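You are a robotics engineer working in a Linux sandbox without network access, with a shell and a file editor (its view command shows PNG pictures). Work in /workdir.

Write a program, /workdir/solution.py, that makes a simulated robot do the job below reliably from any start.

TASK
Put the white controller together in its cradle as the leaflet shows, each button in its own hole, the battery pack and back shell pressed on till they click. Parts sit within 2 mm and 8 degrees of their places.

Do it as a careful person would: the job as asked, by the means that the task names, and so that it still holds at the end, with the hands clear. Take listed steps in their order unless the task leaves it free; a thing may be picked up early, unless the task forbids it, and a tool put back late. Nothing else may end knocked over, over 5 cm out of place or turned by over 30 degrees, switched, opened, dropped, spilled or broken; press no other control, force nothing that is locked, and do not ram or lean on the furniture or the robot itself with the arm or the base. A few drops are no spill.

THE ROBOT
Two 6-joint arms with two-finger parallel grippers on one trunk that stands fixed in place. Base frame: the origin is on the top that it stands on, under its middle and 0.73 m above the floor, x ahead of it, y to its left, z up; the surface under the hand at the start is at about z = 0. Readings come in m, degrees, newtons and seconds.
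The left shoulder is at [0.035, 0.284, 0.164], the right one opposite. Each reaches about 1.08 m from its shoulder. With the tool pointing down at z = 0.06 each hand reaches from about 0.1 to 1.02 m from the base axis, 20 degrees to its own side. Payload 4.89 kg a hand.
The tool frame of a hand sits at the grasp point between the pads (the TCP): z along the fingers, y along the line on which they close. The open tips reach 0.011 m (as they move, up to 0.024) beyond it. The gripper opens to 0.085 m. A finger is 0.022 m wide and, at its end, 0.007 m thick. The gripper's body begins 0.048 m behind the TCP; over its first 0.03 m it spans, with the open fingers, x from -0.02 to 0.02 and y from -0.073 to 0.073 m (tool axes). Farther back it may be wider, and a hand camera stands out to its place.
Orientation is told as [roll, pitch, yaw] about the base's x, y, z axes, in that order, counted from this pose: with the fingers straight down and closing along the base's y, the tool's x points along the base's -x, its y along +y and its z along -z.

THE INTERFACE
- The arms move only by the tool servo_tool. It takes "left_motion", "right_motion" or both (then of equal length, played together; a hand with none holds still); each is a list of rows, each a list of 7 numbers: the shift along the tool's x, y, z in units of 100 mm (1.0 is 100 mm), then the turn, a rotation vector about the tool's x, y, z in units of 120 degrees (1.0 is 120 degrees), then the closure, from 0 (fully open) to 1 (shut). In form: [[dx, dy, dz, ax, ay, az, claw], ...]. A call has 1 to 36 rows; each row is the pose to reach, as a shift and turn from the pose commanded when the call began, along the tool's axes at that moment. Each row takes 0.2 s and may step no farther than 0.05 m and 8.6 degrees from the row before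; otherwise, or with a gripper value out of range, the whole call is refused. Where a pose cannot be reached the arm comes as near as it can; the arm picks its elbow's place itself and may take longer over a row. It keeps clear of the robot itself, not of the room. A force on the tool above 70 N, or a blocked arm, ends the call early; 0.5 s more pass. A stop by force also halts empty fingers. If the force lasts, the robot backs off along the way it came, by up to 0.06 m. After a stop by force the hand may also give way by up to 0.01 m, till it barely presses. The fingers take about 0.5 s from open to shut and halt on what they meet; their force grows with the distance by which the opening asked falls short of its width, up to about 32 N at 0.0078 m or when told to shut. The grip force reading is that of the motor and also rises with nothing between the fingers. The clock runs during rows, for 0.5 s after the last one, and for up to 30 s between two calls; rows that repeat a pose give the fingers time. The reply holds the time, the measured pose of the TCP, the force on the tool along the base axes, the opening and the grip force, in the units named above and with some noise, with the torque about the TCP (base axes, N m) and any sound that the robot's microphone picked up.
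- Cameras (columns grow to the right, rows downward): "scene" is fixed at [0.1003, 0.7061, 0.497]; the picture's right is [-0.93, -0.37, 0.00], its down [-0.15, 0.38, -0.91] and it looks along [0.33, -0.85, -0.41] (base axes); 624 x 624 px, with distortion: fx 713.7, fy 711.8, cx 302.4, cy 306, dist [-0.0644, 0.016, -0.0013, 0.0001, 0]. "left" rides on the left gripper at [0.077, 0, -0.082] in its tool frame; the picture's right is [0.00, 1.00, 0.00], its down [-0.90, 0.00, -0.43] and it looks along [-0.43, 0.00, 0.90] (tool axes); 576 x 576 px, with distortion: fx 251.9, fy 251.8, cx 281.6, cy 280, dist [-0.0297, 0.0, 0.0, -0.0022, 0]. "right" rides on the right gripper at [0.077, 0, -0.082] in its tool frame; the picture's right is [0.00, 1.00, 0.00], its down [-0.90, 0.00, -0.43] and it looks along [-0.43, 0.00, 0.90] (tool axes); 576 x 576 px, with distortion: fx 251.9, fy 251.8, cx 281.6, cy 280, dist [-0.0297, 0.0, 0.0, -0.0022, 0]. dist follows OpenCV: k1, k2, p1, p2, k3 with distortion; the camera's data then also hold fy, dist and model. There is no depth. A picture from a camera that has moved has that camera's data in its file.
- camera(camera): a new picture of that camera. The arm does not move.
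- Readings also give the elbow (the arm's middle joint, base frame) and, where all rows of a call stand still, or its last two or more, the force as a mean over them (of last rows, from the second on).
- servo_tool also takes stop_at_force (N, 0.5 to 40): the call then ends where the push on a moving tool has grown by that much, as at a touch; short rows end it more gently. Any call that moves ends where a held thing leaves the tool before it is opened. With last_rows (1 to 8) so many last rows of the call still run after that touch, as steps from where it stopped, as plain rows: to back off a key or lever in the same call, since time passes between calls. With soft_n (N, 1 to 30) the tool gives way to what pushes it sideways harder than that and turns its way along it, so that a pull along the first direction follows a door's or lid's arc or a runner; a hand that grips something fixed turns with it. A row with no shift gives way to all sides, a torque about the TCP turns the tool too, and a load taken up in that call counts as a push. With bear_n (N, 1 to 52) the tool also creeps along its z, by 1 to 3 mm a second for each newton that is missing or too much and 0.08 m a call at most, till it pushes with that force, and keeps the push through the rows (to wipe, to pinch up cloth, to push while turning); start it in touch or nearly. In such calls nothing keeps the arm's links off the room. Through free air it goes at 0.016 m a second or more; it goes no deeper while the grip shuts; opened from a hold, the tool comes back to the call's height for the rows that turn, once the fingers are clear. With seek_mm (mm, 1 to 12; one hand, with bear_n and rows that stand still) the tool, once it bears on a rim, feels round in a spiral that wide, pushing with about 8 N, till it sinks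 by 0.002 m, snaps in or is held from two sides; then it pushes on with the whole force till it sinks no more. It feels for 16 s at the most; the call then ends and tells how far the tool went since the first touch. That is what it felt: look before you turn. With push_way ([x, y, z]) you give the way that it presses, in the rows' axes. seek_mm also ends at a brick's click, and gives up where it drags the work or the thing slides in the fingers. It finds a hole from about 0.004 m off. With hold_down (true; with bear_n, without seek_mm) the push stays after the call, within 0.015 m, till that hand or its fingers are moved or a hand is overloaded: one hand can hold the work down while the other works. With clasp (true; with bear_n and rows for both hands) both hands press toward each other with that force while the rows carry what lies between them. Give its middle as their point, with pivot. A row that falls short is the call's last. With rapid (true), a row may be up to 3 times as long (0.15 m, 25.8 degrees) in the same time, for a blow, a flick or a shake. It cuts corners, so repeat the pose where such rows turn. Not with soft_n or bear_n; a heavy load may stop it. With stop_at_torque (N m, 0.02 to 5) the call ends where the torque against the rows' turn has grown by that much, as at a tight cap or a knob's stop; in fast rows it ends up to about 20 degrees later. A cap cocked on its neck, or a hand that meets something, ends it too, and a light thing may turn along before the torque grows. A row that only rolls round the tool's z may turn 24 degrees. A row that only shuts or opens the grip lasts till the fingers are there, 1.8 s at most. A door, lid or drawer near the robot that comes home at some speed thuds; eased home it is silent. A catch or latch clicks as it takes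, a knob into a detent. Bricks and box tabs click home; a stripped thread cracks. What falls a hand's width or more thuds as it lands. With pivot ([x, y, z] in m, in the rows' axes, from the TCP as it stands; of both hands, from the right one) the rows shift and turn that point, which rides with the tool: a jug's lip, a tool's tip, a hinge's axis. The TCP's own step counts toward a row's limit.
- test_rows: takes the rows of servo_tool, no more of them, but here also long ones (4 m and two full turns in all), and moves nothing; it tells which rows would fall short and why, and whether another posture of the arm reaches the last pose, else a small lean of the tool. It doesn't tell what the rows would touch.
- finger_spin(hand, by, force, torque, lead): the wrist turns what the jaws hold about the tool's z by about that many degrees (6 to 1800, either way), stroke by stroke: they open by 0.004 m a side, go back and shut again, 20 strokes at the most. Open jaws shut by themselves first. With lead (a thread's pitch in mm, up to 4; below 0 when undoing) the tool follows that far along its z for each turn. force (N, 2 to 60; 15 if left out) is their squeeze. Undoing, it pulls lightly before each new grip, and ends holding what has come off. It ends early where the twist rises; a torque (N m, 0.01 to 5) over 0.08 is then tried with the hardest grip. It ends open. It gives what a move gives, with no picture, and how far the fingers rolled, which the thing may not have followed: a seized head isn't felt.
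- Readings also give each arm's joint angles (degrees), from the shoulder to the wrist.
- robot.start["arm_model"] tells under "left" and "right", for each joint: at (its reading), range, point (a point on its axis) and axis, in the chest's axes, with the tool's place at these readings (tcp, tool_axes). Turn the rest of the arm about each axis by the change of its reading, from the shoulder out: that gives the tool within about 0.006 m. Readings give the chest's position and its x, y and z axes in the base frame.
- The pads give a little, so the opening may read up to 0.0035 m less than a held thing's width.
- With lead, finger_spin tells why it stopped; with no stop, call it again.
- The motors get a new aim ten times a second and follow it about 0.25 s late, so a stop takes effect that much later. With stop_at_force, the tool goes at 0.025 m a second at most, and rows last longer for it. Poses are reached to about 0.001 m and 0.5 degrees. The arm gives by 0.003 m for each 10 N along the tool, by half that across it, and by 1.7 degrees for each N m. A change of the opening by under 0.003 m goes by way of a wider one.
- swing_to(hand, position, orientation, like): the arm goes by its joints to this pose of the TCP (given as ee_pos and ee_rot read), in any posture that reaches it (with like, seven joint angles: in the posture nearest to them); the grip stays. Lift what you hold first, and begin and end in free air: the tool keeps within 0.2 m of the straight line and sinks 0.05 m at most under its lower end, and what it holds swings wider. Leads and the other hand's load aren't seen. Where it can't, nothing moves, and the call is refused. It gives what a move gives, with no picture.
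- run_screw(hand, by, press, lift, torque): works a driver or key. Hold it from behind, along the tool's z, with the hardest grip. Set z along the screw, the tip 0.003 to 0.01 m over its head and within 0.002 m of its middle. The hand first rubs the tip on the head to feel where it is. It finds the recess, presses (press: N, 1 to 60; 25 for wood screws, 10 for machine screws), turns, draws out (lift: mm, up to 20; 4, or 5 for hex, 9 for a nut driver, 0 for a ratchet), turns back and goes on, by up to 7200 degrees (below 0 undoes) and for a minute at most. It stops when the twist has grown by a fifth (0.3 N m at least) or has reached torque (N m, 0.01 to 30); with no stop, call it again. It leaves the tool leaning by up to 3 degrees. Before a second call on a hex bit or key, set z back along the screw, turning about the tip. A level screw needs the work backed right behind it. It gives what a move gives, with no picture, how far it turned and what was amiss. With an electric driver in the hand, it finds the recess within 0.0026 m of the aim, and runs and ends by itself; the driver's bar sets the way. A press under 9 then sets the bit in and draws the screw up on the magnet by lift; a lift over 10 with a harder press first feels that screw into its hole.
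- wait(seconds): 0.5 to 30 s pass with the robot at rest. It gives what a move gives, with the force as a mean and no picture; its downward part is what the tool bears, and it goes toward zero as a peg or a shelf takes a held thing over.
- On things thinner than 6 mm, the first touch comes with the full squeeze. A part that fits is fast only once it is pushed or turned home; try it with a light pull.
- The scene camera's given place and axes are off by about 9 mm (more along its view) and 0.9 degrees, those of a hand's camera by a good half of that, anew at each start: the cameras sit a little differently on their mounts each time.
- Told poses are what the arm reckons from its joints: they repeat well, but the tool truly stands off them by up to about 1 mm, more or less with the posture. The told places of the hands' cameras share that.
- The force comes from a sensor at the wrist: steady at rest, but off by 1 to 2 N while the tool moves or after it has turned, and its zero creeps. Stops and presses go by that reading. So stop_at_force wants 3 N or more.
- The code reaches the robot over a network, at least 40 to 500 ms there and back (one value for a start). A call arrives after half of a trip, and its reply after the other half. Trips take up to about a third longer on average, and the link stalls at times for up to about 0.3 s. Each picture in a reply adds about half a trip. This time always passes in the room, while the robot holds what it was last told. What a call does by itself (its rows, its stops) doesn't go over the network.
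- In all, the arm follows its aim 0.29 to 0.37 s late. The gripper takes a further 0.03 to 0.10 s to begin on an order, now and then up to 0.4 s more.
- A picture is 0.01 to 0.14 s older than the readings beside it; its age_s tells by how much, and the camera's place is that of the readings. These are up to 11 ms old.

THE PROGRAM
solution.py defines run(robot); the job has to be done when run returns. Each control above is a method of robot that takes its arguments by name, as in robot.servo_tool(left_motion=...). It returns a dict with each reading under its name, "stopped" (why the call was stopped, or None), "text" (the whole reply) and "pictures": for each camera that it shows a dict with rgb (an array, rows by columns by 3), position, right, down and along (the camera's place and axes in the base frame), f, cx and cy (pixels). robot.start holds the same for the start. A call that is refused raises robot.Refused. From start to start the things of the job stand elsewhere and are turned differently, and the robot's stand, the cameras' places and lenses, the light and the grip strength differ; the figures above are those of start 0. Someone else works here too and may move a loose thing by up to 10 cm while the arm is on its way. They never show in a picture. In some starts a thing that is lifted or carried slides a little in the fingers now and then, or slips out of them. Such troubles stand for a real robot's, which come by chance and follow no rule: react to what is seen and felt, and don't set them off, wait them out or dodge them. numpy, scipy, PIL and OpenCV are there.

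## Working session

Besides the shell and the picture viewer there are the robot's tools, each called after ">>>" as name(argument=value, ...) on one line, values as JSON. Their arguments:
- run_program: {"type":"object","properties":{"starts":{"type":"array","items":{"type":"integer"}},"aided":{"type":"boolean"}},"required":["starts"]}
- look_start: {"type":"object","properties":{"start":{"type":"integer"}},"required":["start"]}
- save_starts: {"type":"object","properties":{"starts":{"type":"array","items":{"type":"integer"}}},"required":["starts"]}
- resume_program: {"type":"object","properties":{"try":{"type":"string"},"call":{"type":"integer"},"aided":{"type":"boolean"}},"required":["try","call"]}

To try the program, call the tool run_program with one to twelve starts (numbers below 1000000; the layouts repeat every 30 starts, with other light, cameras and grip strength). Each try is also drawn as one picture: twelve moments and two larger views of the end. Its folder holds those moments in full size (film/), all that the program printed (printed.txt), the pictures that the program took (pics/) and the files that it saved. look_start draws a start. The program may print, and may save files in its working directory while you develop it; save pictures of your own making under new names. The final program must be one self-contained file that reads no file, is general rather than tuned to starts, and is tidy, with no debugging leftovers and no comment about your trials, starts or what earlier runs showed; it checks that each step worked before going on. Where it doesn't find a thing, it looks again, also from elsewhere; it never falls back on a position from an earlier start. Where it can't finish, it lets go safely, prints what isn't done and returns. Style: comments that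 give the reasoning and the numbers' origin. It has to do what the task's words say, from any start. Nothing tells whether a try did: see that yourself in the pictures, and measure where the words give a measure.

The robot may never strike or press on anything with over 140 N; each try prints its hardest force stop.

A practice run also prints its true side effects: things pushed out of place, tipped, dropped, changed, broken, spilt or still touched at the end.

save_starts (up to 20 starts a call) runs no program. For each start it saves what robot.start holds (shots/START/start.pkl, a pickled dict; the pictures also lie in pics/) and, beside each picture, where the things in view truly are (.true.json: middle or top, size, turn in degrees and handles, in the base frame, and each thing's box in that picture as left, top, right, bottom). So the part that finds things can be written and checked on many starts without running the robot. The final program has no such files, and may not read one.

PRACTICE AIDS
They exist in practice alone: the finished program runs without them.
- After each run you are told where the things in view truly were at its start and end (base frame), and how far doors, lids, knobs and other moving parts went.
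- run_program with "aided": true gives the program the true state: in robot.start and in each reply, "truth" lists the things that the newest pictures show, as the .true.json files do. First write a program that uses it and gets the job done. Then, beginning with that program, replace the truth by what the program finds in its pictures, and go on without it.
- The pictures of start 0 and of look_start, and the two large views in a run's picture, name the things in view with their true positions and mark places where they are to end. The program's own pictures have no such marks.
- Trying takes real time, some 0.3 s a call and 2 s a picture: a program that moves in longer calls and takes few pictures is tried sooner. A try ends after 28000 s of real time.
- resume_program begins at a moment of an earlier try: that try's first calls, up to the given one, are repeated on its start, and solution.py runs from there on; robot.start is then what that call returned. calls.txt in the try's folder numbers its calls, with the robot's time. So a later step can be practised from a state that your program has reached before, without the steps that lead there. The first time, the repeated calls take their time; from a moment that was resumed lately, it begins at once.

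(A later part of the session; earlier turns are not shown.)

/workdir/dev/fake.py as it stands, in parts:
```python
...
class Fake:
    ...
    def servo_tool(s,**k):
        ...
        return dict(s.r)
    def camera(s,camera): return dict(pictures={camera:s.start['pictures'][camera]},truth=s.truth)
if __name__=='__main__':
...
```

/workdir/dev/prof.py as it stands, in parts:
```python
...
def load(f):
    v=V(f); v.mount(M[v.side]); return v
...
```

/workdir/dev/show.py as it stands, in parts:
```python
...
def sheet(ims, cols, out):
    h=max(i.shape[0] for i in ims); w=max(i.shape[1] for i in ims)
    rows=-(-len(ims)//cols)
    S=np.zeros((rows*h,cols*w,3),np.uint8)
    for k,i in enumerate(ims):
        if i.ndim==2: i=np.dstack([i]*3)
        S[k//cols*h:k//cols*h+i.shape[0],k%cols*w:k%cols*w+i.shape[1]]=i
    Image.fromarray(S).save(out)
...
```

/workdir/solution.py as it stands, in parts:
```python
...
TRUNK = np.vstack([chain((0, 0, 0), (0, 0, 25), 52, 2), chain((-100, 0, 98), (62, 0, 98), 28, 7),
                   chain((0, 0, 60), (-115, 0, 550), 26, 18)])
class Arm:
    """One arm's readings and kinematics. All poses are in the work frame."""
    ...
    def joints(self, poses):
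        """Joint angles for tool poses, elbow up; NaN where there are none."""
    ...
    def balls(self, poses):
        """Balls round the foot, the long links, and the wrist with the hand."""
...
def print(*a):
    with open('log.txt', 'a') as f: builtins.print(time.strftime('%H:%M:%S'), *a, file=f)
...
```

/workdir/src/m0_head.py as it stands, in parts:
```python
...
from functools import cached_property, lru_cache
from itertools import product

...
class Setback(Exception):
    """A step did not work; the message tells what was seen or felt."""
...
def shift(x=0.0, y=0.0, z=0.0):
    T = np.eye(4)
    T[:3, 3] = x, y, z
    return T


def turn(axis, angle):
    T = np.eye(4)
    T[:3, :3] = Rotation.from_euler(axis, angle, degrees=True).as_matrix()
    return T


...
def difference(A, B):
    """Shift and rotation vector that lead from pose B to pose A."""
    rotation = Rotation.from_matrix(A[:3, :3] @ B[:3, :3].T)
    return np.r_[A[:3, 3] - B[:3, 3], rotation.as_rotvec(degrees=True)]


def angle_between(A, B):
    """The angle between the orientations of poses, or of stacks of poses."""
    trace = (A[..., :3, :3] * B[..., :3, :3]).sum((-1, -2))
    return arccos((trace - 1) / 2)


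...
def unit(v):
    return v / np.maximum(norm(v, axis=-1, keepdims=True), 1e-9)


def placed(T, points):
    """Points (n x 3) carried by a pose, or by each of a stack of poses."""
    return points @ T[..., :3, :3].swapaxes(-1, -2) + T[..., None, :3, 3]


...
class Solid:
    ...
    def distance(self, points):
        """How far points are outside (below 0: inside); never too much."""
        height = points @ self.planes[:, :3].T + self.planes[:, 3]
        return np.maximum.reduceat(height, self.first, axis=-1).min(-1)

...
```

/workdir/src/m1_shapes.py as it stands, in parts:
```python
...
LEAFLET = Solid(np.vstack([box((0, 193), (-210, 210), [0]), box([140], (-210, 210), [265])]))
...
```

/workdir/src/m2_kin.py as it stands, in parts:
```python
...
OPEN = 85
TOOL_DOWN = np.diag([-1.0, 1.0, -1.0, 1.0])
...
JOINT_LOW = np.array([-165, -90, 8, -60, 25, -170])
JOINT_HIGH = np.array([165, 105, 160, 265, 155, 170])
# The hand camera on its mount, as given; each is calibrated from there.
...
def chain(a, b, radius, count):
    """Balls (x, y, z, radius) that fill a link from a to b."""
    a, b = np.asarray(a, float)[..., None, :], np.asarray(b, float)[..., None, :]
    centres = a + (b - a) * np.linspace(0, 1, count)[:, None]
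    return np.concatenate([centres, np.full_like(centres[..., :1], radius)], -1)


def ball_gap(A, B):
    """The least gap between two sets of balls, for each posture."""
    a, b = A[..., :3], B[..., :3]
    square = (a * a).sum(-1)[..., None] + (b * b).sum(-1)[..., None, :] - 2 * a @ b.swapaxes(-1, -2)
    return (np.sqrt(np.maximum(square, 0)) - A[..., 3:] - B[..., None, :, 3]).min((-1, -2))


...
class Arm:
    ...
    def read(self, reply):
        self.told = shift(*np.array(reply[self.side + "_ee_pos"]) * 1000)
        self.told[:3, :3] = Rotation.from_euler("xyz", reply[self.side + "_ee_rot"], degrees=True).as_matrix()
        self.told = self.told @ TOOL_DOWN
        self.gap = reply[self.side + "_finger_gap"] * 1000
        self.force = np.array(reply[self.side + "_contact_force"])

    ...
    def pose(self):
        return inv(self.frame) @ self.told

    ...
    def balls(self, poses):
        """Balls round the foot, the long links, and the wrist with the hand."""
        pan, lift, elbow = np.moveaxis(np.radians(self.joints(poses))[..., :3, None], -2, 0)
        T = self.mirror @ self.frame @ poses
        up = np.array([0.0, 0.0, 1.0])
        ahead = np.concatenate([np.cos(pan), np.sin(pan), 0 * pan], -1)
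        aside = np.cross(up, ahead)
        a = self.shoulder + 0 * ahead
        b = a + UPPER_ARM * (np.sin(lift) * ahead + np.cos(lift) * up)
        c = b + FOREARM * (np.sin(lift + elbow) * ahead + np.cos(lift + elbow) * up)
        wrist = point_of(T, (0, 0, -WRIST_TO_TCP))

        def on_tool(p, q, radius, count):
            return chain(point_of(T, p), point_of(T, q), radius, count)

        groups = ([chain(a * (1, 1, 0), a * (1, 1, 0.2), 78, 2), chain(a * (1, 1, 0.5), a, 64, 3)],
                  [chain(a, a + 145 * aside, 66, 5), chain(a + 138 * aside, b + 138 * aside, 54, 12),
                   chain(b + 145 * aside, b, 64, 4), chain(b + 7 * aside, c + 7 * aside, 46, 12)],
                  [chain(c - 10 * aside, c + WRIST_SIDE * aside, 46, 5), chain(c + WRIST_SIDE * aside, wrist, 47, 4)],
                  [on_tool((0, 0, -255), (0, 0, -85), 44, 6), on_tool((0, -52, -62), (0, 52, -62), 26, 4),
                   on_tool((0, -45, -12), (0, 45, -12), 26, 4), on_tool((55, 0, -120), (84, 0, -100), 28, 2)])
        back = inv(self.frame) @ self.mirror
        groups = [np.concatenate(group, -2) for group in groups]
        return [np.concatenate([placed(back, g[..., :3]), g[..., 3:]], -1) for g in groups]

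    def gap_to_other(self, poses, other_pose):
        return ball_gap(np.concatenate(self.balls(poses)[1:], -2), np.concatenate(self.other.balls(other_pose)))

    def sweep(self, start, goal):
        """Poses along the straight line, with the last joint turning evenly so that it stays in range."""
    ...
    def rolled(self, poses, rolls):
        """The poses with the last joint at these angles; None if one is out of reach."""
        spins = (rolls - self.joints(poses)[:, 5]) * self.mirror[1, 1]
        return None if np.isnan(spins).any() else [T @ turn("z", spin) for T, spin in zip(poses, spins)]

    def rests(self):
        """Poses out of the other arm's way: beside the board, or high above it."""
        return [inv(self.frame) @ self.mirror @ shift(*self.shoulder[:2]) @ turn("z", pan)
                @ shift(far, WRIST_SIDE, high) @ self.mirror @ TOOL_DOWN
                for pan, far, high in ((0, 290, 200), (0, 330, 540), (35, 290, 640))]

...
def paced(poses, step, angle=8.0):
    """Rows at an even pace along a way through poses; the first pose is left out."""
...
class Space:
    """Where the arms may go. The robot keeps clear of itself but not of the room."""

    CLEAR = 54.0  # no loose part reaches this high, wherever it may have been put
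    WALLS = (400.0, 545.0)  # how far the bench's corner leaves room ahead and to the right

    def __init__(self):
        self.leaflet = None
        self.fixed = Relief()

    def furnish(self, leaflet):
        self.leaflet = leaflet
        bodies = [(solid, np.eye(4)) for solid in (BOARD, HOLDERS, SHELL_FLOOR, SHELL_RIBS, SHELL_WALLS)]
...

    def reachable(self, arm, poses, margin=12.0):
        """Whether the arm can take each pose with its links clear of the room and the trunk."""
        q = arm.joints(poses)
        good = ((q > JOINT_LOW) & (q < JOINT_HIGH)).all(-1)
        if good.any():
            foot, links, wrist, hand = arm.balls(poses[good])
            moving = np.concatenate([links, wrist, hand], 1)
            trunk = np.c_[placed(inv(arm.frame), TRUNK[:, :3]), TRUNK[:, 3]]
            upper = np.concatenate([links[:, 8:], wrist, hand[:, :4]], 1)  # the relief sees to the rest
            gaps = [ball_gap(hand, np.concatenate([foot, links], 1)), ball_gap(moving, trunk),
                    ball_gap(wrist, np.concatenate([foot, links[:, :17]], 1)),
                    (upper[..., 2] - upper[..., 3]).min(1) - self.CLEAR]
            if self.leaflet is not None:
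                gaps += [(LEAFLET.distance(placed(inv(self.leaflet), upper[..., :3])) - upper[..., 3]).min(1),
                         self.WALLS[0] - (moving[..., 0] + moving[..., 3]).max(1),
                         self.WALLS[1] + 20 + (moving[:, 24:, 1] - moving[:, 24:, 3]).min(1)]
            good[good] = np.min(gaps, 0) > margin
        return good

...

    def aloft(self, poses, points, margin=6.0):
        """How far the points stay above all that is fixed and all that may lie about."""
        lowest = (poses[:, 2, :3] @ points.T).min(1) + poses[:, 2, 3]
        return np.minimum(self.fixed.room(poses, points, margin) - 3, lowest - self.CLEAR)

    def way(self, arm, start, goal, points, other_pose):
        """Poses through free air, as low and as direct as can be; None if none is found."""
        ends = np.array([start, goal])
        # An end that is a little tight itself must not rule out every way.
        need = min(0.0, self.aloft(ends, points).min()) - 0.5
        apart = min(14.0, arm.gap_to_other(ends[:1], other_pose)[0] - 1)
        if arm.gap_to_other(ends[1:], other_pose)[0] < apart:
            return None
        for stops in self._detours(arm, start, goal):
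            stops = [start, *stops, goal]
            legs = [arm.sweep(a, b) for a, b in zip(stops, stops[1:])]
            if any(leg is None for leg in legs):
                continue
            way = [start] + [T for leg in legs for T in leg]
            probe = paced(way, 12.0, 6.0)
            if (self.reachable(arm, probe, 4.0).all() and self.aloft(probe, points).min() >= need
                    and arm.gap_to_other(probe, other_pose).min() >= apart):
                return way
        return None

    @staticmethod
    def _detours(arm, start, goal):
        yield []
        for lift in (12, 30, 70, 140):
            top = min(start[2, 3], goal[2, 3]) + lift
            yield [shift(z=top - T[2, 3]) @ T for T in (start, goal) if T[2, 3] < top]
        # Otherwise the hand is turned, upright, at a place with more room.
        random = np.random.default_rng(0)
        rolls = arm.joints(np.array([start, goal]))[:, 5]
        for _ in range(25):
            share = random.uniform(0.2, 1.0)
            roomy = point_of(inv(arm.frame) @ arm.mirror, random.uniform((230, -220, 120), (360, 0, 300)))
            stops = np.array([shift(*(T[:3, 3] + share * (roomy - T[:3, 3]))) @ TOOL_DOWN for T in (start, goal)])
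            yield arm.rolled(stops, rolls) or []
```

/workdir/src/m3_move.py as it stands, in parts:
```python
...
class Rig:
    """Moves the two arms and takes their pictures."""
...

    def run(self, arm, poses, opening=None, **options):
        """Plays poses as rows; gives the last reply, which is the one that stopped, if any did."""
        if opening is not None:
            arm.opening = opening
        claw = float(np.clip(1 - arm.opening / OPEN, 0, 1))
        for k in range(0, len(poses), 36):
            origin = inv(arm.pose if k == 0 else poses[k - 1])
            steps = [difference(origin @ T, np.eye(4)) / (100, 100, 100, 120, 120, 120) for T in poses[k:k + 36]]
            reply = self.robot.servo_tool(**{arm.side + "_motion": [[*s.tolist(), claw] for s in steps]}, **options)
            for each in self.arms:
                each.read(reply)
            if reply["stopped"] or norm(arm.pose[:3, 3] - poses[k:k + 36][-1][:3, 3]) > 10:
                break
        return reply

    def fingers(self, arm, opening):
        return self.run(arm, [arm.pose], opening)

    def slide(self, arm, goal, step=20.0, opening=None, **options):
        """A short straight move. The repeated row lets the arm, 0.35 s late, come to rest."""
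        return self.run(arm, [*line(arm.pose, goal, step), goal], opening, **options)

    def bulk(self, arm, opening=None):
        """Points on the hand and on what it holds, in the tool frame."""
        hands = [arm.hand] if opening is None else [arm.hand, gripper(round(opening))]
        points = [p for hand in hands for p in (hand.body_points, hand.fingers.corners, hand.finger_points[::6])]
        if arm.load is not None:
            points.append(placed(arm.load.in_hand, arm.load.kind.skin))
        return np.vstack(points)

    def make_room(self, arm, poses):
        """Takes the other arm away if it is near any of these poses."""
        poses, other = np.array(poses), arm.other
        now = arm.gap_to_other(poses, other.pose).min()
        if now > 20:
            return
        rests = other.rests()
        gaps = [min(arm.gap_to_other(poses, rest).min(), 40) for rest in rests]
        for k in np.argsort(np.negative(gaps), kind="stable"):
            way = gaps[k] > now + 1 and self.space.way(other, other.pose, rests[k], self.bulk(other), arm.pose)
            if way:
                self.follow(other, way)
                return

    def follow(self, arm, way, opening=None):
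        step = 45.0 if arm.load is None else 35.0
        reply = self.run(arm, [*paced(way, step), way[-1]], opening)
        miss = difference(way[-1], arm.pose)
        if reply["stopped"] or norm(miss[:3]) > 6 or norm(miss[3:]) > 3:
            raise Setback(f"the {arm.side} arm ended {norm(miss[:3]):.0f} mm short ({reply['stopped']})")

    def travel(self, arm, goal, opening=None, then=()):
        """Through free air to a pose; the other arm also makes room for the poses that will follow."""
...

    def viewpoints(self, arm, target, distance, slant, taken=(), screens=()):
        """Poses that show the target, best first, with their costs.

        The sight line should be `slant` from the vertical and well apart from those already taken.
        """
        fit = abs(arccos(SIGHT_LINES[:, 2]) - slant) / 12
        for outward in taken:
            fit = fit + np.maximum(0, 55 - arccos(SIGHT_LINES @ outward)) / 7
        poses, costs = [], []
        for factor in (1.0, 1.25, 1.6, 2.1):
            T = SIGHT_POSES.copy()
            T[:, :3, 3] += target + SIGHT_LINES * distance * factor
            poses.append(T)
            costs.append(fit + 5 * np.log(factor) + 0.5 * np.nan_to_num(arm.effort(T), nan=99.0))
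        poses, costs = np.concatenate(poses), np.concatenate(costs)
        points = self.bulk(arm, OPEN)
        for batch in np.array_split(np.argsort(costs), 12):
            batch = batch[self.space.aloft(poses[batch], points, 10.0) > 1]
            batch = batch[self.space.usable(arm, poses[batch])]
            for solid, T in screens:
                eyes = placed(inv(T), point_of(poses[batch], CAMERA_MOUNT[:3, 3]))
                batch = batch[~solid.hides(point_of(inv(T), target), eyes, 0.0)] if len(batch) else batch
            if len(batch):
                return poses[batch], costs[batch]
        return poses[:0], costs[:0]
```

```bash
cd /workdir/runs; tail -22 007_start2/calls.txt | cut -c1-250; grep -B2 -A1 '!!' 007_start2/log.txt | head -20;  grep -B2 -A1 '!!' 007_start12/log.txt | head -12; cd ..; python - <<'E'
import pickle
from solution import *
np.set_printoptions(suppress=True,linewidth=200,precision=0)
for s,sl in ((2,slice(-14,None)),(12,slice(-18,None))):
    d=pickle.load(open(f'runs/007_start{s}/data.pkl','rb'))
    A={k:Arm(k,d['start']) for k in ('left','right')}
    for l in d['log'][sl]:
        T=l['told'] if l['side']=='left' else l['other']; U=l['other'] if l['side']=='left' else l['told']
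        import builtins; builtins.print(l['tag'],l['side'],T[:3,3],A['left'].joints(T),U[:3,3])
E
```

```text
115 262.3 s servo_tool
116 262.9 s camera
117 271.8 s servo_tool
118 275.8 s servo_tool
119 276.4 s camera
120 280.9 s servo_tool
121 285.8 s servo_tool
122 286.3 s camera
123 288.6 s servo_tool
124 289.2 s camera
125 295.9 s servo_tool
126 296.5 s camera
127 300.2 s servo_tool
128 300.7 s camera
129 303.3 s servo_tool
130 305.1 s servo_tool
131 305.6 s camera
132 307.5 s servo_tool
133 309.0 s servo_tool
134 310.4 s servo_tool
135 311.9 s servo_tool
136 313.5 s servo_tool
23:02:01 pink button#0 left cost 1.3 plan 0.0 all 6.7 dist 100 [ 0.77  0.03  0.41  0.36 -0.21 -0.09]
23:02:13 pink button#0 right cost 0.8 plan 0.0 all 12.1 dist 100 [-1.24 -0.02 -0.13 -0.12  0.06  0.16]
23:02:16   !! the left arm ended 212 mm short (None)
23:02:27 purple button#0 left cost 1.3 plan 0.0 all 13.8 dist 100 [-1.47  0.23 -0.09 -0.04  0.38  0.18]
--
23:03:26 teal button#0 left cost 3.7 plan 0.0 all 10.1 dist 100 [0.08 0.31 0.08 0.46 0.21 0.04]
23:03:32 teal button#0 left cost 4.6 plan 0.0 all 5.9 dist 100 [ 0.16  0.09 -0.52 -0.28 -0.16 -0.16]
23:03:35   !! the left arm ended 9 mm short (None)
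23:03:38 thumb stick#1 left cost 2.4 plan 0.0 all 6.1 dist 160 [-0.4   0.43 -0.35 -0.13  0.18  0.26]
23:03:41   !! the left arm ended 560 mm short (None)
23:03:44   !! the left arm ended 560 mm short (None)
23:03:46   !! the left arm ended 560 mm short (None)
23:03:46 no view thumb stick#1
23:03:48   !! the left arm ended 59 mm short (None)
23:03:51   !! the left arm ended 85 mm short (None)
23:03:51 no view thumb stick#1
22:58:48 back shell#0 right cost 1.5 plan 0.0 all 9.6 dist 170 [-0.5   1.09  0.39  0.17 -0.09  0.02]
22:58:53 back shell#0 right cost 1.2 plan 0.0 all 5.5 dist 170 [ 0.19  0.1  -0.61 -0.18  0.47 -0.06]
22:58:56   !! the right arm ended 7 mm short (None)
22:58:59 back shell#0 right cost 1.6 plan 0.0 all 5.5 dist 170 [-0.2   0.66  0.26 -0.2  -0.    0.1 ]
--
23:01:36 teal button#0 left cost 1.8 plan 0.0 all 4.7 dist 100 [-0.12  1.39  0.18  0.09 -0.44 -0.09]
23:01:41 teal button#0 left cost 4.2 plan 0.0 all 5.1 dist 125 [-0.37 -1.03 -0.55  0.05  0.43 -0.08]
23:01:45   !! the left arm ended 32 mm short (None)
23:01:47   !! the left arm ended 36 mm short (None)
23:01:51   !! the left arm ended 19 mm short (None)
23:01:51 no view teal button#0
23:01:52   !! the left arm ended 134 mm short (None)
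rumble motor#1 left [285. 236.  76.] [ 25. -19. 159. 158. 105.  36.] [470. -97.  84.]
pink button#0 left [487. 251.  71.] [ 21.  14. 135. 166. 122.  61.] [470. -98.  84.]
pink button#0 left [434. 252.  72.] [ 15.  19. 110.  97. 107. 155.] [470. -97.  84.]
pink button#0 right [389. 288. 539.] [ -1. -15.  73.  59.  90.  -1.] [476. 161.  72.]
purple button#0 left [351. 274.  71.] [ 27.  -1. 152. 163. 124.  68.] [ 350. -286.  200.]
purple button#0 left [298. 274.  71.] [ 18.   4. 129. 100. 106. 157.] [ 350. -286.  200.]
purple button#0 left [359. 188.  72.] [  3. -11. 154. 157.  70. -55.] [ 350. -286.  200.]
orange button#0 left [183. 271.  75.] [ -13.  -26.  150.   89.   81. -166.] [ 350. -286.  200.]
orange button#0 right [221. 146. 640.] [34. -9. 50. 41. 90. -0.] [248. 254.  73.]
orange button#0 left [201. 338.  72.] [ 27. -22. 153. 113. 121. 123.] [ 349. -286.  200.]
teal button#0 left [332. 368.  71.] [ 10.  -3. 141. 122. 122. 119.] [ 350. -286.  200.]
teal button#0 left [360. 264.  71.] [ -26.  -19.  156.  129.   55. -103.] [ 349. -286.  200.]
teal button#0 left [299. 289.  70.] [ -12.   -4.  137.   98.   79. -166.] [ 349. -286.  200.]
thumb stick#1 left [262. 410.  78.] [ -47.  -29.  149.   97.   85. -168.] [ 350. -286.  200.]
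shoulder key#1 left [179. -27.  70.] [ 62.   8. 140. 171.  97.  16.] [353.   8.  77.]
shoulder key#1 left [142.  26.  87.] [  44.   -4.  136.  125.   67. -108.] [353.   9.  77.]
shoulder key#1 right [350. 286. 199.] [ -0. -26. 132. 105.  89.  -1.] [132.  87.  69.]
thumb stick#1 left [368.  90.  75.] [ 42.  12. 142. 183. 113.  36.] [ 349. -286.  201.]
thumb stick#1 left [330. 129.  77.] [ 43.  15. 117. 105. 116. 139.] [ 349. -286.  201.]
thumb stick#1 left [313.  25.  77.] [ 28.   5. 135. 145.  67. -76.] [ 349. -286.  201.]
rumble motor#0 left [443. 131.  74.] [ 29.  15. 141. 188. 107.  24.] [ 349. -286.  201.]
rumble motor#0 left [394. 179.  82.] [ 25.  11. 117. 108. 103. 147.] [ 349. -286.  201.]
rumble motor#0 left [423. 267.  78.] [-17.  -4. 141. 128.  61.  71.] [ 349. -286.  201.]
teal button#0 left [117. 239.  71.] [ 62. -12. 145. 105. 114. 143.] [ 349. -286.  201.]
teal button#0 left [122. 189.  74.] [ 76. -15. 155. 139. 126.  92.] [ 349. -286.  201.]
orange button#0 left [204. 167.  73.] [  8. -34. 157. 121.  66. -98.] [ 350. -286.  201.]
cross pad#0 left [184. 290.  72.] [ 47. -23. 156. 121. 124. 111.] [ 349. -286.  201.]
cross pad#0 left [137. 284.  71.] [ 26. -17. 146.  95. 101. 165.] [ 349. -286.  201.]
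cross pad#0 right [220. 144. 641.] [35. -9. 49. 40. 90. -0.] [211. 210.  72.]
thumb stick#0 left [286. 328.  76.] [ 24. -15. 157. 147. 126.  82.] [ 350. -286.  201.]
thumb stick#0 left [232. 313.  76.] [  8.  -8. 139.  97. 103. 162.] [ 350. -286.  201.]
thumb stick#0 right [390. 288. 540.] [ -1. -14.  72.  58.  90.  -0.] [314. 247.  76.]
```

```bash
cd /workdir/src; cat > x_probe.py <<'E'


import pickle, time
def run(robot):
    rig = Rig(robot)
    rnd = np.random.default_rng(int(robot.start['left_ee_pos'][0] * 1e4))
    for arm in rig.arms:
        rig.slide(arm, shift(z=max(0, 340 - arm.pose[2, 3])) @ arm.pose, 40)
        rig.travel(arm, arm.mirror @ shift(350, -286, 340) @ arm.mirror @ TOOL_DOWN)
        rig.slide(arm, arm.rests()[0], 40)
    out = []
    t0 = time.time()
    while time.time() - t0 < 150:
        arm = rig.arms[rnd.integers(2)]
        mode = rnd.choice(3, p=[.55, .2, .25])
        p = [rnd.uniform((80, -440, 20), (300, -180, 110)), rnd.uniform((40, -130, 20), (130, 130, 110)), rnd.uniform((80, 150, 20), (380, 380, 110))][mode]
        G = arm.mirror @ shift(*p) @ turn('z', rnd.uniform(0, 360)) @ turn('y', rnd.uniform(-50, 50)) @ arm.mirror @ TOOL_DOWN
        w = arm.sweep(arm.pose, G)
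        if w is None: continue
        q = arm.joints(np.array(w))
        if not ((q > JOINT_LOW) & (q < JOINT_HIGH)).all(): continue
        P = paced([arm.pose] + w, norm(G[:3, 3] - arm.pose[:3, 3]) / 35, 99)
        rows = [[*(difference(inv(arm.pose) @ T, np.eye(4)) / (100, 100, 100, 120, 120, 120)).tolist(), 0.] for T in P]
        r = robot.test_rows(**{arm.side + '_motion': rows})
        out.append((arm.side, mode, P, arm.other.pose, r['text']))
    pickle.dump(out, open('probe.pkl', 'wb'))
    print(len(out))
E
cat m0_head.py m1_shapes.py m2_kin.py m3_move.py x_probe.py > ../solution.py
```

```text
(no output)
```

>>> run_program(starts=[2], aided=true)

```text
start 2: the program ran to its end; ended at 101 s after 166 calls; force stops 0; side effects: none; picture: runs/008_start2/film.png
truly, at the start (base frame, m): orange button middle [0.201, 0.281, 0.009], turned 91.0 degrees; teal button middle [0.346, 0.316, 0.009], turned -41.0 degrees; purple button middle [0.325, 0.246, 0.023], turned -26.0 degrees; pink button middle [0.46, 0.225, 0.023], turned 88.0 degrees; thumb stick middle [0.176, 0.053, 0.014], turned 147.0 degrees; thumb stick middle [0.257, 0.4, 0.011], turned -170.0 degrees; cross pad middle [0.507, 0.148, 0.014], turned 79.0 degrees; rumble motor middle [0.353, 0.106, 0.023], turned 99.0 degrees; rumble motor middle [0.222, 0.219, 0.023], turned -166.0 degrees; shoulder key middle [0.231, -0.246, 0.02], turned 106.0 degrees; shoulder key middle [0.251, -0.018, 0.02], turned -32.0 degrees; circuit board middle [0.447, -0.015, 0.029], turned -90.0 degrees; battery pack middle [0.209, -0.132, 0.016], turned 105.0 degrees; back shell middle [0.455, -0.23, 0.026], turned -85.0 degrees; controller leaflet middle [0.633, -0.066,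 0.133], turned -90.0 degrees; front shell middle [0.316, -0.015, 0.041], turned -90.0 degrees
truly, at the end (base frame, m): orange button middle [0.201, 0.281, 0.009], turned 91.0 degrees; teal button middle [0.346, 0.316, 0.009], turned -41.0 degrees; purple button middle [0.325, 0.246, 0.023], turned -26.0 degrees; pink button middle [0.46, 0.225, 0.023], turned 88.0 degrees; thumb stick middle [0.176, 0.053, 0.014], turned 147.0 degrees; thumb stick middle [0.257, 0.4, 0.011], turned -170.0 degrees; cross pad middle [0.507, 0.148, 0.014], turned 79.0 degrees; rumble motor middle [0.353, 0.106, 0.023], turned 99.0 degrees; rumble motor middle [0.222, 0.219, 0.023], turned -166.0 degrees; shoulder key middle [0.231, -0.246, 0.02], turned 106.0 degrees; shoulder key middle [0.251, -0.018, 0.02], turned -32.0 degrees; circuit board middle [0.447, -0.015, 0.029], turned -90.0 degrees; battery pack middle [0.209, -0.132, 0.016], turned 105.0 degrees; back shell middle [0.455, -0.23, 0.026], turned -85.0 degrees; front shell middle [0.316, -0.015, 0.041], turned -90.0 degrees; green work board middle [0.355, -0.015, 0.019], turned -90.0 degrees
160
```

```bash
cd /workdir; python - <<'E'
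import pickle,re,collections
d=pickle.load(open('runs/008_start2/probe.pkl','rb'))
c=collections.Counter(re.sub(r'[-\d.]+(, )?','',x[4]).replace('left','').replace('right','')[:300] for x in d)
for k,v in c.most_common(8): print(v,repr(k))
print([x[4] for x in d if 'body' in x[4]][0])
E
```

```text
76 'every row is in reach'
24 ' hand would fall short: row  (row : the arm would meet the other arm; short by  m and  degrees; no clear posture reaches the last pose from here; it does with the tool turned by [] degrees about the base axes)'
19 " hand would fall short: row  (row : the arm would meet the robot's body; short by  m and  degrees; no clear posture reaches the last pose from here; it does with the tool turned by [] degrees about the base axes)"
16 ' hand would fall short: row  (row : the arm would meet the other arm; short by  m and  degrees; no clear posture reaches the last pose from here)'
13 " hand would fall short: row  (row : the arm would meet the robot's body; short by  m and  degrees; no clear posture reaches the last pose from here)"
6 ' hand would fall short: row  (row : joint  at its end ( is at the shoulder); short by  m and  degrees; another posture of the arm reaches the last pose)'
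3 ' hand would fall short: row  (row : joint  at its end ( is at the shoulder); short by  m and  degrees; no clear posture reaches the last pose from here)'
2 " hand would fall short: row  (row : the arm would meet the robot's body; short by  m and  degrees; another posture of the arm reaches the last pose)"
left hand would fall short: row 28, 29, 30, 31, 32, 33, 34, 35, 36 (row 28: the arm would meet the robot's body; short by 0.004 m and 1.0 degrees; no clear posture reaches the last pose from here)
```

```bash
cd /workdir; cat > dev/t3.py <<'E'
import pickle,re,collections,sys
sys.path.insert(0,'/workdir')
from solution import *
np.set_printoptions(suppress=True,linewidth=200,precision=0)
d=pickle.load(open('runs/008_start2/probe.pkl','rb'))
st=pickle.load(open('shots/2/start.pkl','rb'))
A={k:Arm(k,st) for k in ('left','right')}; A['left'].other=A['right']; A['right'].other=A['left']
def gp(a,b):
    D=norm(a[:,None,:3]-b[None,:,:3],axis=2)-a[:,3:]-b[None,:,3]; i,j=np.unravel_index(D.argmin(),D.shape); return int(round(D.min())),int(i),int(j)
rows=[]
for sd,mode,P,o,t in d:
    a=A[sd]; m=re.search(r'\(row (\d+): ([^;]*); short by ([\d.]+)',t)
    k=int(m[1])-1 if m else len(P)-1
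    foot,links,wrist,hand=a.balls(P[k]); mv=np.vstack([links,wrist,hand])
    g=dict(hf=gp(hand,foot),hl=gp(hand,links),wf=gp(wrist,foot),wl=gp(wrist,links[:17]),ff=gp(links[26:],np.vstack([foot,links[:5]])),tr=gp(mv,TRUNK),ot=gp(mv,np.vstack(a.other.balls(o))))
    b=min(g,key=g.get)
    rows.append((m[2][-9:] if m else 'ok',b,g[b],m[3] if m else '',a.joints(P[k]),m[2][:8] if m else ''))
for r in sorted(rows,key=lambda r:r[:3]):
    if (r[0]!='ok' and r[2][0]>-3) or (r[0]=='ok' and r[2][0]<25): print(*r)
E
python dev/t3.py
```

```text
ok hl (13, 15, 4)  [ 27. -23. 151. 105.  84.  14.] 
ok hl (15, 15, 3)  [ 33. -30. 153. 114.  91.  -8.] 
ok hl (16, 6, 4)  [-33. -31. 153.  97.  66.  43.] 
ok hl (19, 15, 32)  [ 78. -13. 151. 125. 133. -71.] 
ok hl (20, 15, 32)  [ 39.  10. 152. 152. 136. -75.] 
ok ot (-36, 57, 59)  [ 47.  33. 102. 158.  68. 139.] 
ok ot (-5, 41, 56)  [  54.   32.   95.  114.   64. -119.] 
ok ot (12, 41, 56)  [ 56.  35. 100. 144.  64. -69.] 
ok ot (15, 52, 9)  [  60.   25.  102.  121.   59. -102.] 
ok ot (19, 43, 62)  [ 64.  28.  93. 120.  90.  19.] 
ok ot (20, 56, 9)  [ 73.  27.  99.  98. 101. 160.] 
ok ot (22, 45, 60)  [ 56.  32. 101. 149.  66. 125.] 
ok tr (-37, 51, 8)  [ 62.  -1. 142. 138.  86.  44.] 
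ok tr (-36, 55, 7)  [ 74.  21. 102.  82. 102. 166.] 
ok tr (-34, 48, 8)  [ 74.  21. 113.  96. 111. 156.] 
ok tr (-26, 55, 8)  [ 59.  10. 122. 105.  78.  22.] 
ok tr (-12, 47, 8)  [ 63.  12. 127. 129.  83.  37.] 
ok tr (-12, 52, 8)  [70. 32. 92. 74. 99. -8.] 
ok tr (-1, 52, 7)  [ 74.  15. 111. 113.  98. 149.] 
ok tr (0, 55, 8)  [ 50.   3. 127. 104.  80.  19.] 
ok tr (5, 48, 8)  [ 54.  -7. 144. 131.  86.  32.] 
ok tr (5, 54, 8)  [ 37. -11. 151. 143.  53.  95.] 
ok tr (5, 55, 1)  [ 78.  21. 111. 123. 101. -50.] 
ok tr (5, 55, 8)  [70. 31. 93. 79. 80. 10.] 
ok tr (8, 52, 7)  [ 69.  12. 116. 124.  74.  76.] 
ok tr (8, 52, 8)  [  44.    4.  137.  114.   65. -141.] 
ok tr (8, 55, 1)  [ 64. -11. 150. 150.  86. -21.] 
ok tr (9, 48, 8)  [ 52.  -1. 139. 124.  87.  12.] 
ok tr (9, 51, 8)  [ 64.  18. 120. 136.  78. -99.] 
ok tr (10, 53, 8)  [ 62.   0. 134. 134.  91.  74.] 
ok tr (10, 54, 8)  [ 73.  22. 104.  99.  96. 167.] 
ok tr (14, 57, 8)  [ 70.  24. 108. 111.  94. -10.] 
ok tr (16, 52, 8)  [ 69. -11. 141. 127.  93. -55.] 
ok tr (23, 55, 8)  [ 57. -16. 148. 137.  94.  31.] 
ot's body hl (-2, 6, 2) 0.008 [  7. -59. 156. 101.  98.  63.] the arm 
ot's body hl (0, 15, 3) 0.004 [-32. -31. 149.  89.  97. -17.] the arm 
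ot's body hl (2, 15, 4) 0.004 [-37. -52. 147.  87.  81. -10.] the arm 
ot's body hl (10, 9, 4) 0.005 [-41. -46. 150.  86.  70.  13.] the arm 
ot's body hl (12, 9, 2) 0.006 [ 25. -45. 152.  99. 117.  92.] the arm 
ot's body hl (12, 13, 1) 0.006 [  4. -56. 151.  97. 109.  58.] the arm 
ot's body hl (12, 13, 3) 0.005 [-16. -25. 146.  86. 108. -21.] the arm 
ot's body hl (13, 6, 4) 0.007 [-11. -43. 155. 103.  76.  58.] the arm 
ot's body hl (13, 10, 4) 0.011 [  5. -52. 147.  94.  91.  95.] the arm 
ot's body hl (13, 15, 1) 0.004 [ 23. -25. 155. 107. 119. -28.] the arm 
ot's body hl (16, 6, 4) 0.005 [-24. -46. 151.  97.  76.  48.] the arm 
ot's body hl (17, 9, 4) 0.007 [-12. -47. 153. 102. 100. -61.] the arm 
ot's body hl (18, 6, 4) 0.006 [ -35.  -35.  149.   96.   78. -103.] the arm 
ot's body hl (19, 10, 3) 0.005 [ 21. -21. 146.  91. 105. 134.] the arm 
ot's body hl (21, 9, 4) 0.009 [ -29.  -34.  150.   99.   81. -121.] the arm 
ot's body hl (22, 13, 3) 0.011 [ 41. -34. 148.  94. 107. 133.] the arm 
ot's body hl (34, 15, 3) 0.003 [ 12. -44. 159. 123.  81. -51.] the arm 
ot's body wl (34, 5, 4) 0.005 [ 17. -30. 160. 138. 126.  77.] the arm 
ot's body wl (36, 5, 4) 0.004 [  1. -20. 159. 137.  83.  71.] the arm 
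other arm ot (-1, 57, 9) 0.005 [ 71.  34.  86.  97. 116. 113.] the arm 
other arm ot (4, 44, 9) 0.004 [ 72.  34.  90. 102. 108. -31.] the arm 
other arm ot (6, 51, 9) 0.005 [ 67.  22. 104. 125.  89.  38.] the arm 
other arm ot (6, 57, 9) 0.014 [ 66.  27. 100. 123.  93. 138.] the arm 
other arm ot (7, 46, 9) 0.013 [ 75.  24. 107. 131.  92. -52.] the arm 
other arm ot (8, 45, 9) 0.011 [ 71.  37. 104. 168. 103.  24.] the arm 
other arm ot (9, 51, 9) 0.006 [ 69.  19. 117. 164.  97.  16.] the arm 
other arm ot (11, 51, 9) 0.017 [ 63.  28.  91. 106.  77.  46.] the arm 
other arm ot (12, 47, 9) 0.013 [ 70.  25.  94. 119.  91. -55.] the arm 
other arm ot (12, 51, 9) 0.008 [ 66.  23.  98. 118.  86.  48.] the arm 
other arm ot (15, 35, 62) 0.007 [ 70.  43.  72.  85. 100. 149.] the arm 
other arm ot (20, 41, 62) 0.01 [  66.   29.   92.  111.   88. -116.] the arm 
other arm ot (37, 48, 9) 0.007 [  66.   27.  105.  128.   85. -117.] the arm 
shoulder) ot (18, 57, 57) 0.004 [  63.   24.   99.  126.   90. -119.] joint 6 
shoulder) ot (30, 45, 60) 0.003 [  55.   30.  102.  140.   99. -127.] joint 6 
shoulder) ot (36, 51, 9) 0.004 [  70.   28.  115.  171.  103. -117.] joint 6 
shoulder) ot (46, 57, 57) 0.004 [  66.   23.  106.  139.   96. -115.] joint 6 
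shoulder) ot (56, 51, 60) 0.003 [  60.   25.  120.  179.  111. -130.] joint 6 
shoulder) tr (17, 52, 8) 0.003 [  47.    5.  125.   99.   77. -140.] joint 6 
shoulder) tr (18, 55, 8) 0.003 [  54.   21.  113.  105.   65. -134.] joint 6 
shoulder) tr (18, 55, 8) 0.004 [  61.   18.  113.  110.   82. -124.] joint 6 
shoulder) tr (30, 54, 8) 0.005 [  60.    9.  111.   98.   83. -122.] joint 6 
```

```bash
cd /workdir/src; python - <<'E'
s=open('m2_kin.py').read()
s=s.replace("chain(a, a + 145 * aside, 66, 5), chain(a + 138 * aside, b + 138 * aside, 54, 12)","chain(a, a + 145 * aside, 82, 5), chain(a + 138 * aside, b + 138 * aside, 64, 12)")
s=s.replace("JOINT_HIGH = np.array([165, 105, 160,","JOINT_HIGH = np.array([165, 105, 157,")
s=s.replace('''        """Balls round the foot, the long links, and the wrist with the hand."""''','''        """Balls round the foot, the long links, the wrist and the hand, as wide as the robot keeps clear."""''')
a=s.index("    def reachable(self"); b=s.index("    def aloft(")
s=s[:a]+'''    def slack(self, arm, poses):
        """For each pose, the links' least gap to the room and the robot; below 0 if out of reach."""
        q = arm.joints(poses)
        slack = np.nan_to_num(self.ROOMY + 3 * np.minimum(q - JOINT_LOW, JOINT_HIGH - q).min(-1), nan=-99.0)
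        good = slack > 0
        if good.any():
            foot, links, wrist, hand = arm.balls(poses[good])
            moving = np.concatenate([links, wrist, hand], 1)
            trunk = np.c_[placed(inv(arm.frame), TRUNK[:, :3]), TRUNK[:, 3]]
            upper = np.concatenate([links[:, 8:], wrist, hand[:, :4]], 1)  # the relief sees to the rest
            gaps = [slack[good], ball_gap(hand, np.concatenate([foot, links], 1)), ball_gap(moving, trunk),
                    ball_gap(wrist, np.concatenate([foot, links[:, :17]], 1)),
                    (upper[..., 2] - upper[..., 3]).min(1) - self.CLEAR]
            if self.leaflet is not None:
                gaps += [(LEAFLET.distance(placed(inv(self.leaflet), upper[..., :3])) - upper[..., 3]).min(1),
                         self.WALLS[0] - (moving[..., 0] + moving[..., 3]).max(1),
                         self.WALLS[1] + (moving[:, 24:, 1] - moving[:, 24:, 3]).min(1)]
            slack[good] = np.min(gaps, 0)
        return slack

    def usable(self, arm, poses):
        """Whether each pose is well in reach, if need be with the other arm out of the way."""
        good = self.slack(arm, poses) > self.ROOMY
        if good.any():
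            gaps = [arm.gap_to_other(poses[good], rest) for rest in arm.other.rests()]
            good[good] = np.max(gaps, 0) > self.ROOMY + 3
        return good

'''+s[b:]
s=s.replace("    WALLS = (400.0, 545.0)","    ROOMY = 12.0\n    WALLS = (400.0, 565.0)")
a=s.index("    def way(self"); b=s.index("    @staticmethod\n    def _detours")
s=s[:a]+'''    def ways(self, arm, goal, points, other_pose):
        """Yields ways through free air, the lowest and most direct first."""
        ends = np.array([arm.pose, goal])
        # An end that is a little tight itself must not rule out every way.
        height = min(0.0, self.aloft(ends, points).min()) - 0.5
        slack = min(5.0, self.slack(arm, ends).min() - 1)
        gaps = arm.gap_to_other(ends, other_pose)
        apart = min(self.ROOMY, gaps[0] - 1)
        for stops in self._detours(arm, *ends) if gaps[1] >= apart else ():
            stops = [ends[0], *stops, goal]
            legs = [arm.sweep(a, b) for a, b in zip(stops, stops[1:])]
            if all(legs):
                way = [ends[0]] + [T for leg in legs for T in leg]
                probe = paced(way, 12.0, 6.0)
                if (self.slack(arm, probe).min() >= slack and self.aloft(probe, points).min() >= height
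                        and arm.gap_to_other(probe, other_pose).min() >= apart):
                    yield way

'''+s[b:]
s=s.replace("            yield arm.rolled(stops, rolls) or []\n","            stops = arm.rolled(stops, rolls)\n            if stops:\n                yield stops\n")
open('m2_kin.py','w').write(s)

s=open('m3_move.py').read()
a=s.index("    def run(self"); b=s.index("    def fingers(")
s=s[:a]+'''    @staticmethod
    def rows(arm, origin, poses):
        """The servo's rows for poses. Past half a turn, rotation vectors count on instead of flipping."""
        claw = float(np.clip(1 - arm.opening / OPEN, 0, 1))
        rows, last = [], np.zeros(3)
        for T in poses:
            step = difference(inv(origin) @ T, np.eye(4))
            last = min(step[3:], step[3:] - 360 * unit(step[3:]), key=lambda v: norm(v - last))
            rows.append([*(step[:3] / 100).tolist(), *(last / 120).tolist(), claw])
        return {arm.side + "_motion": rows}

    def run(self, arm, poses, opening=None, **options):
        """Plays poses as rows; gives the last reply, which is the one that stopped, if any did."""
        if opening is not None:
            arm.opening = opening
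        origin, poses = arm.pose, np.array(poses)
        while len(poses):
            count = np.argmax(np.r_[angle_between(poses[:36], origin) > 170, True])
            reply = self.robot.servo_tool(**self.rows(arm, origin, poses[:count]), **options)
            for each in self.arms:
                each.read(reply)
            origin, poses = poses[count - 1], poses[count:]
            if reply["stopped"] or norm(arm.pose[:3, 3] - origin[:3, 3]) > 10:
                break
        return reply

    def confirmed(self, arm, poses):
        """Where the model finds little room, the robot itself is asked whether it would get through."""
        poses = np.array(poses)
        if min(self.space.slack(arm, poses).min(), arm.gap_to_other(poses, arm.other.pose).min()) > 28:
            return True
        some = poses[np.unique(np.linspace(0, len(poses) - 1, 36).round().astype(int))]
        return "fall short" not in self.robot.test_rows(**self.rows(arm, arm.pose, some))["text"]

'''+s[b:]
a=s.index("    def make_room(self"); b=s.index("    def viewpoints(")
s=s[:a]+'''    def go(self, arm, goal, opening=None, then=()):
        """Goes to a pose, with the other arm left where it is; False if there is no way."""
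        ways = self.space.ways(arm, goal, self.bulk(arm, opening), arm.other.pose)
        for way in islice(ways, 3):
            poses = [*paced(way, 45.0 if arm.load is None else 35.0), goal]
            if self.confirmed(arm, [*poses, *then]):
                reply = self.run(arm, poses, opening)
                miss = difference(goal, arm.pose)
                if reply["stopped"] or norm(miss[:3]) > 6 or norm(miss[3:]) > 3:
                    raise Setback(f"the {arm.side} arm ended {norm(miss[:3]):.0f} mm short: {reply['stopped']}")
                return True
        return False

    def make_room(self, arm, poses):
        """Takes the other arm away if it is near any of these poses."""
        poses, rests = np.array(poses), arm.other.rests()
        now = arm.gap_to_other(poses, arm.other.pose).min()
        gaps = [min(arm.gap_to_other(poses, rest).min(), 30) for rest in rests]
        for k in np.argsort(np.negative(gaps), kind="stable") if now < 15 else ():
            if gaps[k] > now + 1 and self.go(arm.other, rests[k]):
                break

    def travel(self, arm, goal, opening=None, then=()):
        """Through free air to a pose; the other arm makes room, also for the poses that will follow."""
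        self.make_room(arm, [goal, *then])
        for rest in [None, *arm.other.rests()]:
            if (rest is None or self.go(arm.other, rest)) and self.go(arm, goal, opening, then):
                return
        raise Setback(f"no free way for the {arm.side} arm")

'''+s[b:]
open('m3_move.py','w').write(s)
s=open('m0_head.py').read().replace("from itertools import product","from itertools import islice, product")
open('m0_head.py','w').write(s)
E
cat m0_head.py m1_shapes.py m2_kin.py m3_move.py x_collect.py > ../solution.py
cd ..; sed -i 's/    def camera(s,camera)/    def test_rows(s,**k): s.t+=.5; return dict(text="")\n    def camera(s,camera)/' dev/fake.py
cd /tmp; rm -f log.txt; for s in 2 12 3 10 11; do timeout 60 python -u /workdir/dev/fake.py $s | grep -E '!!|no view|sim|Error' | head -5; done; grep -E '!!|no view' log.txt
cd /workdir; cat > dev/data.py <<'E'
import pickle,sys,glob,cv2,numpy as np
sys.path.insert(0,'/workdir/dev')
from show import sheet
np.set_printoptions(suppress=True,linewidth=200,precision=2)
def load(s):
    f=sorted(glob.glob(f'/workdir/runs/*_start{s}/data.pkl'))[-1] if '_' not in str(s) else f'/workdir/runs/{s}/data.pkl'
    d=pickle.load(open(f,'rb'))
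    for l in d['log']: l['pic']['rgb']=cv2.imdecode(l['pic']['rgb'],1)
    return d
if __name__=='__main__':
    d=load(sys.argv[1]); L=[l for l in d['log'] if any(l['tag'].startswith(t) for t in sys.argv[2:])]
    sheet([l['pic']['rgb'][:440] for l in L][:12],3,'/workdir/v/a.png')
E
python dev/data.py 18 first survey
```

```text
(no output)
```

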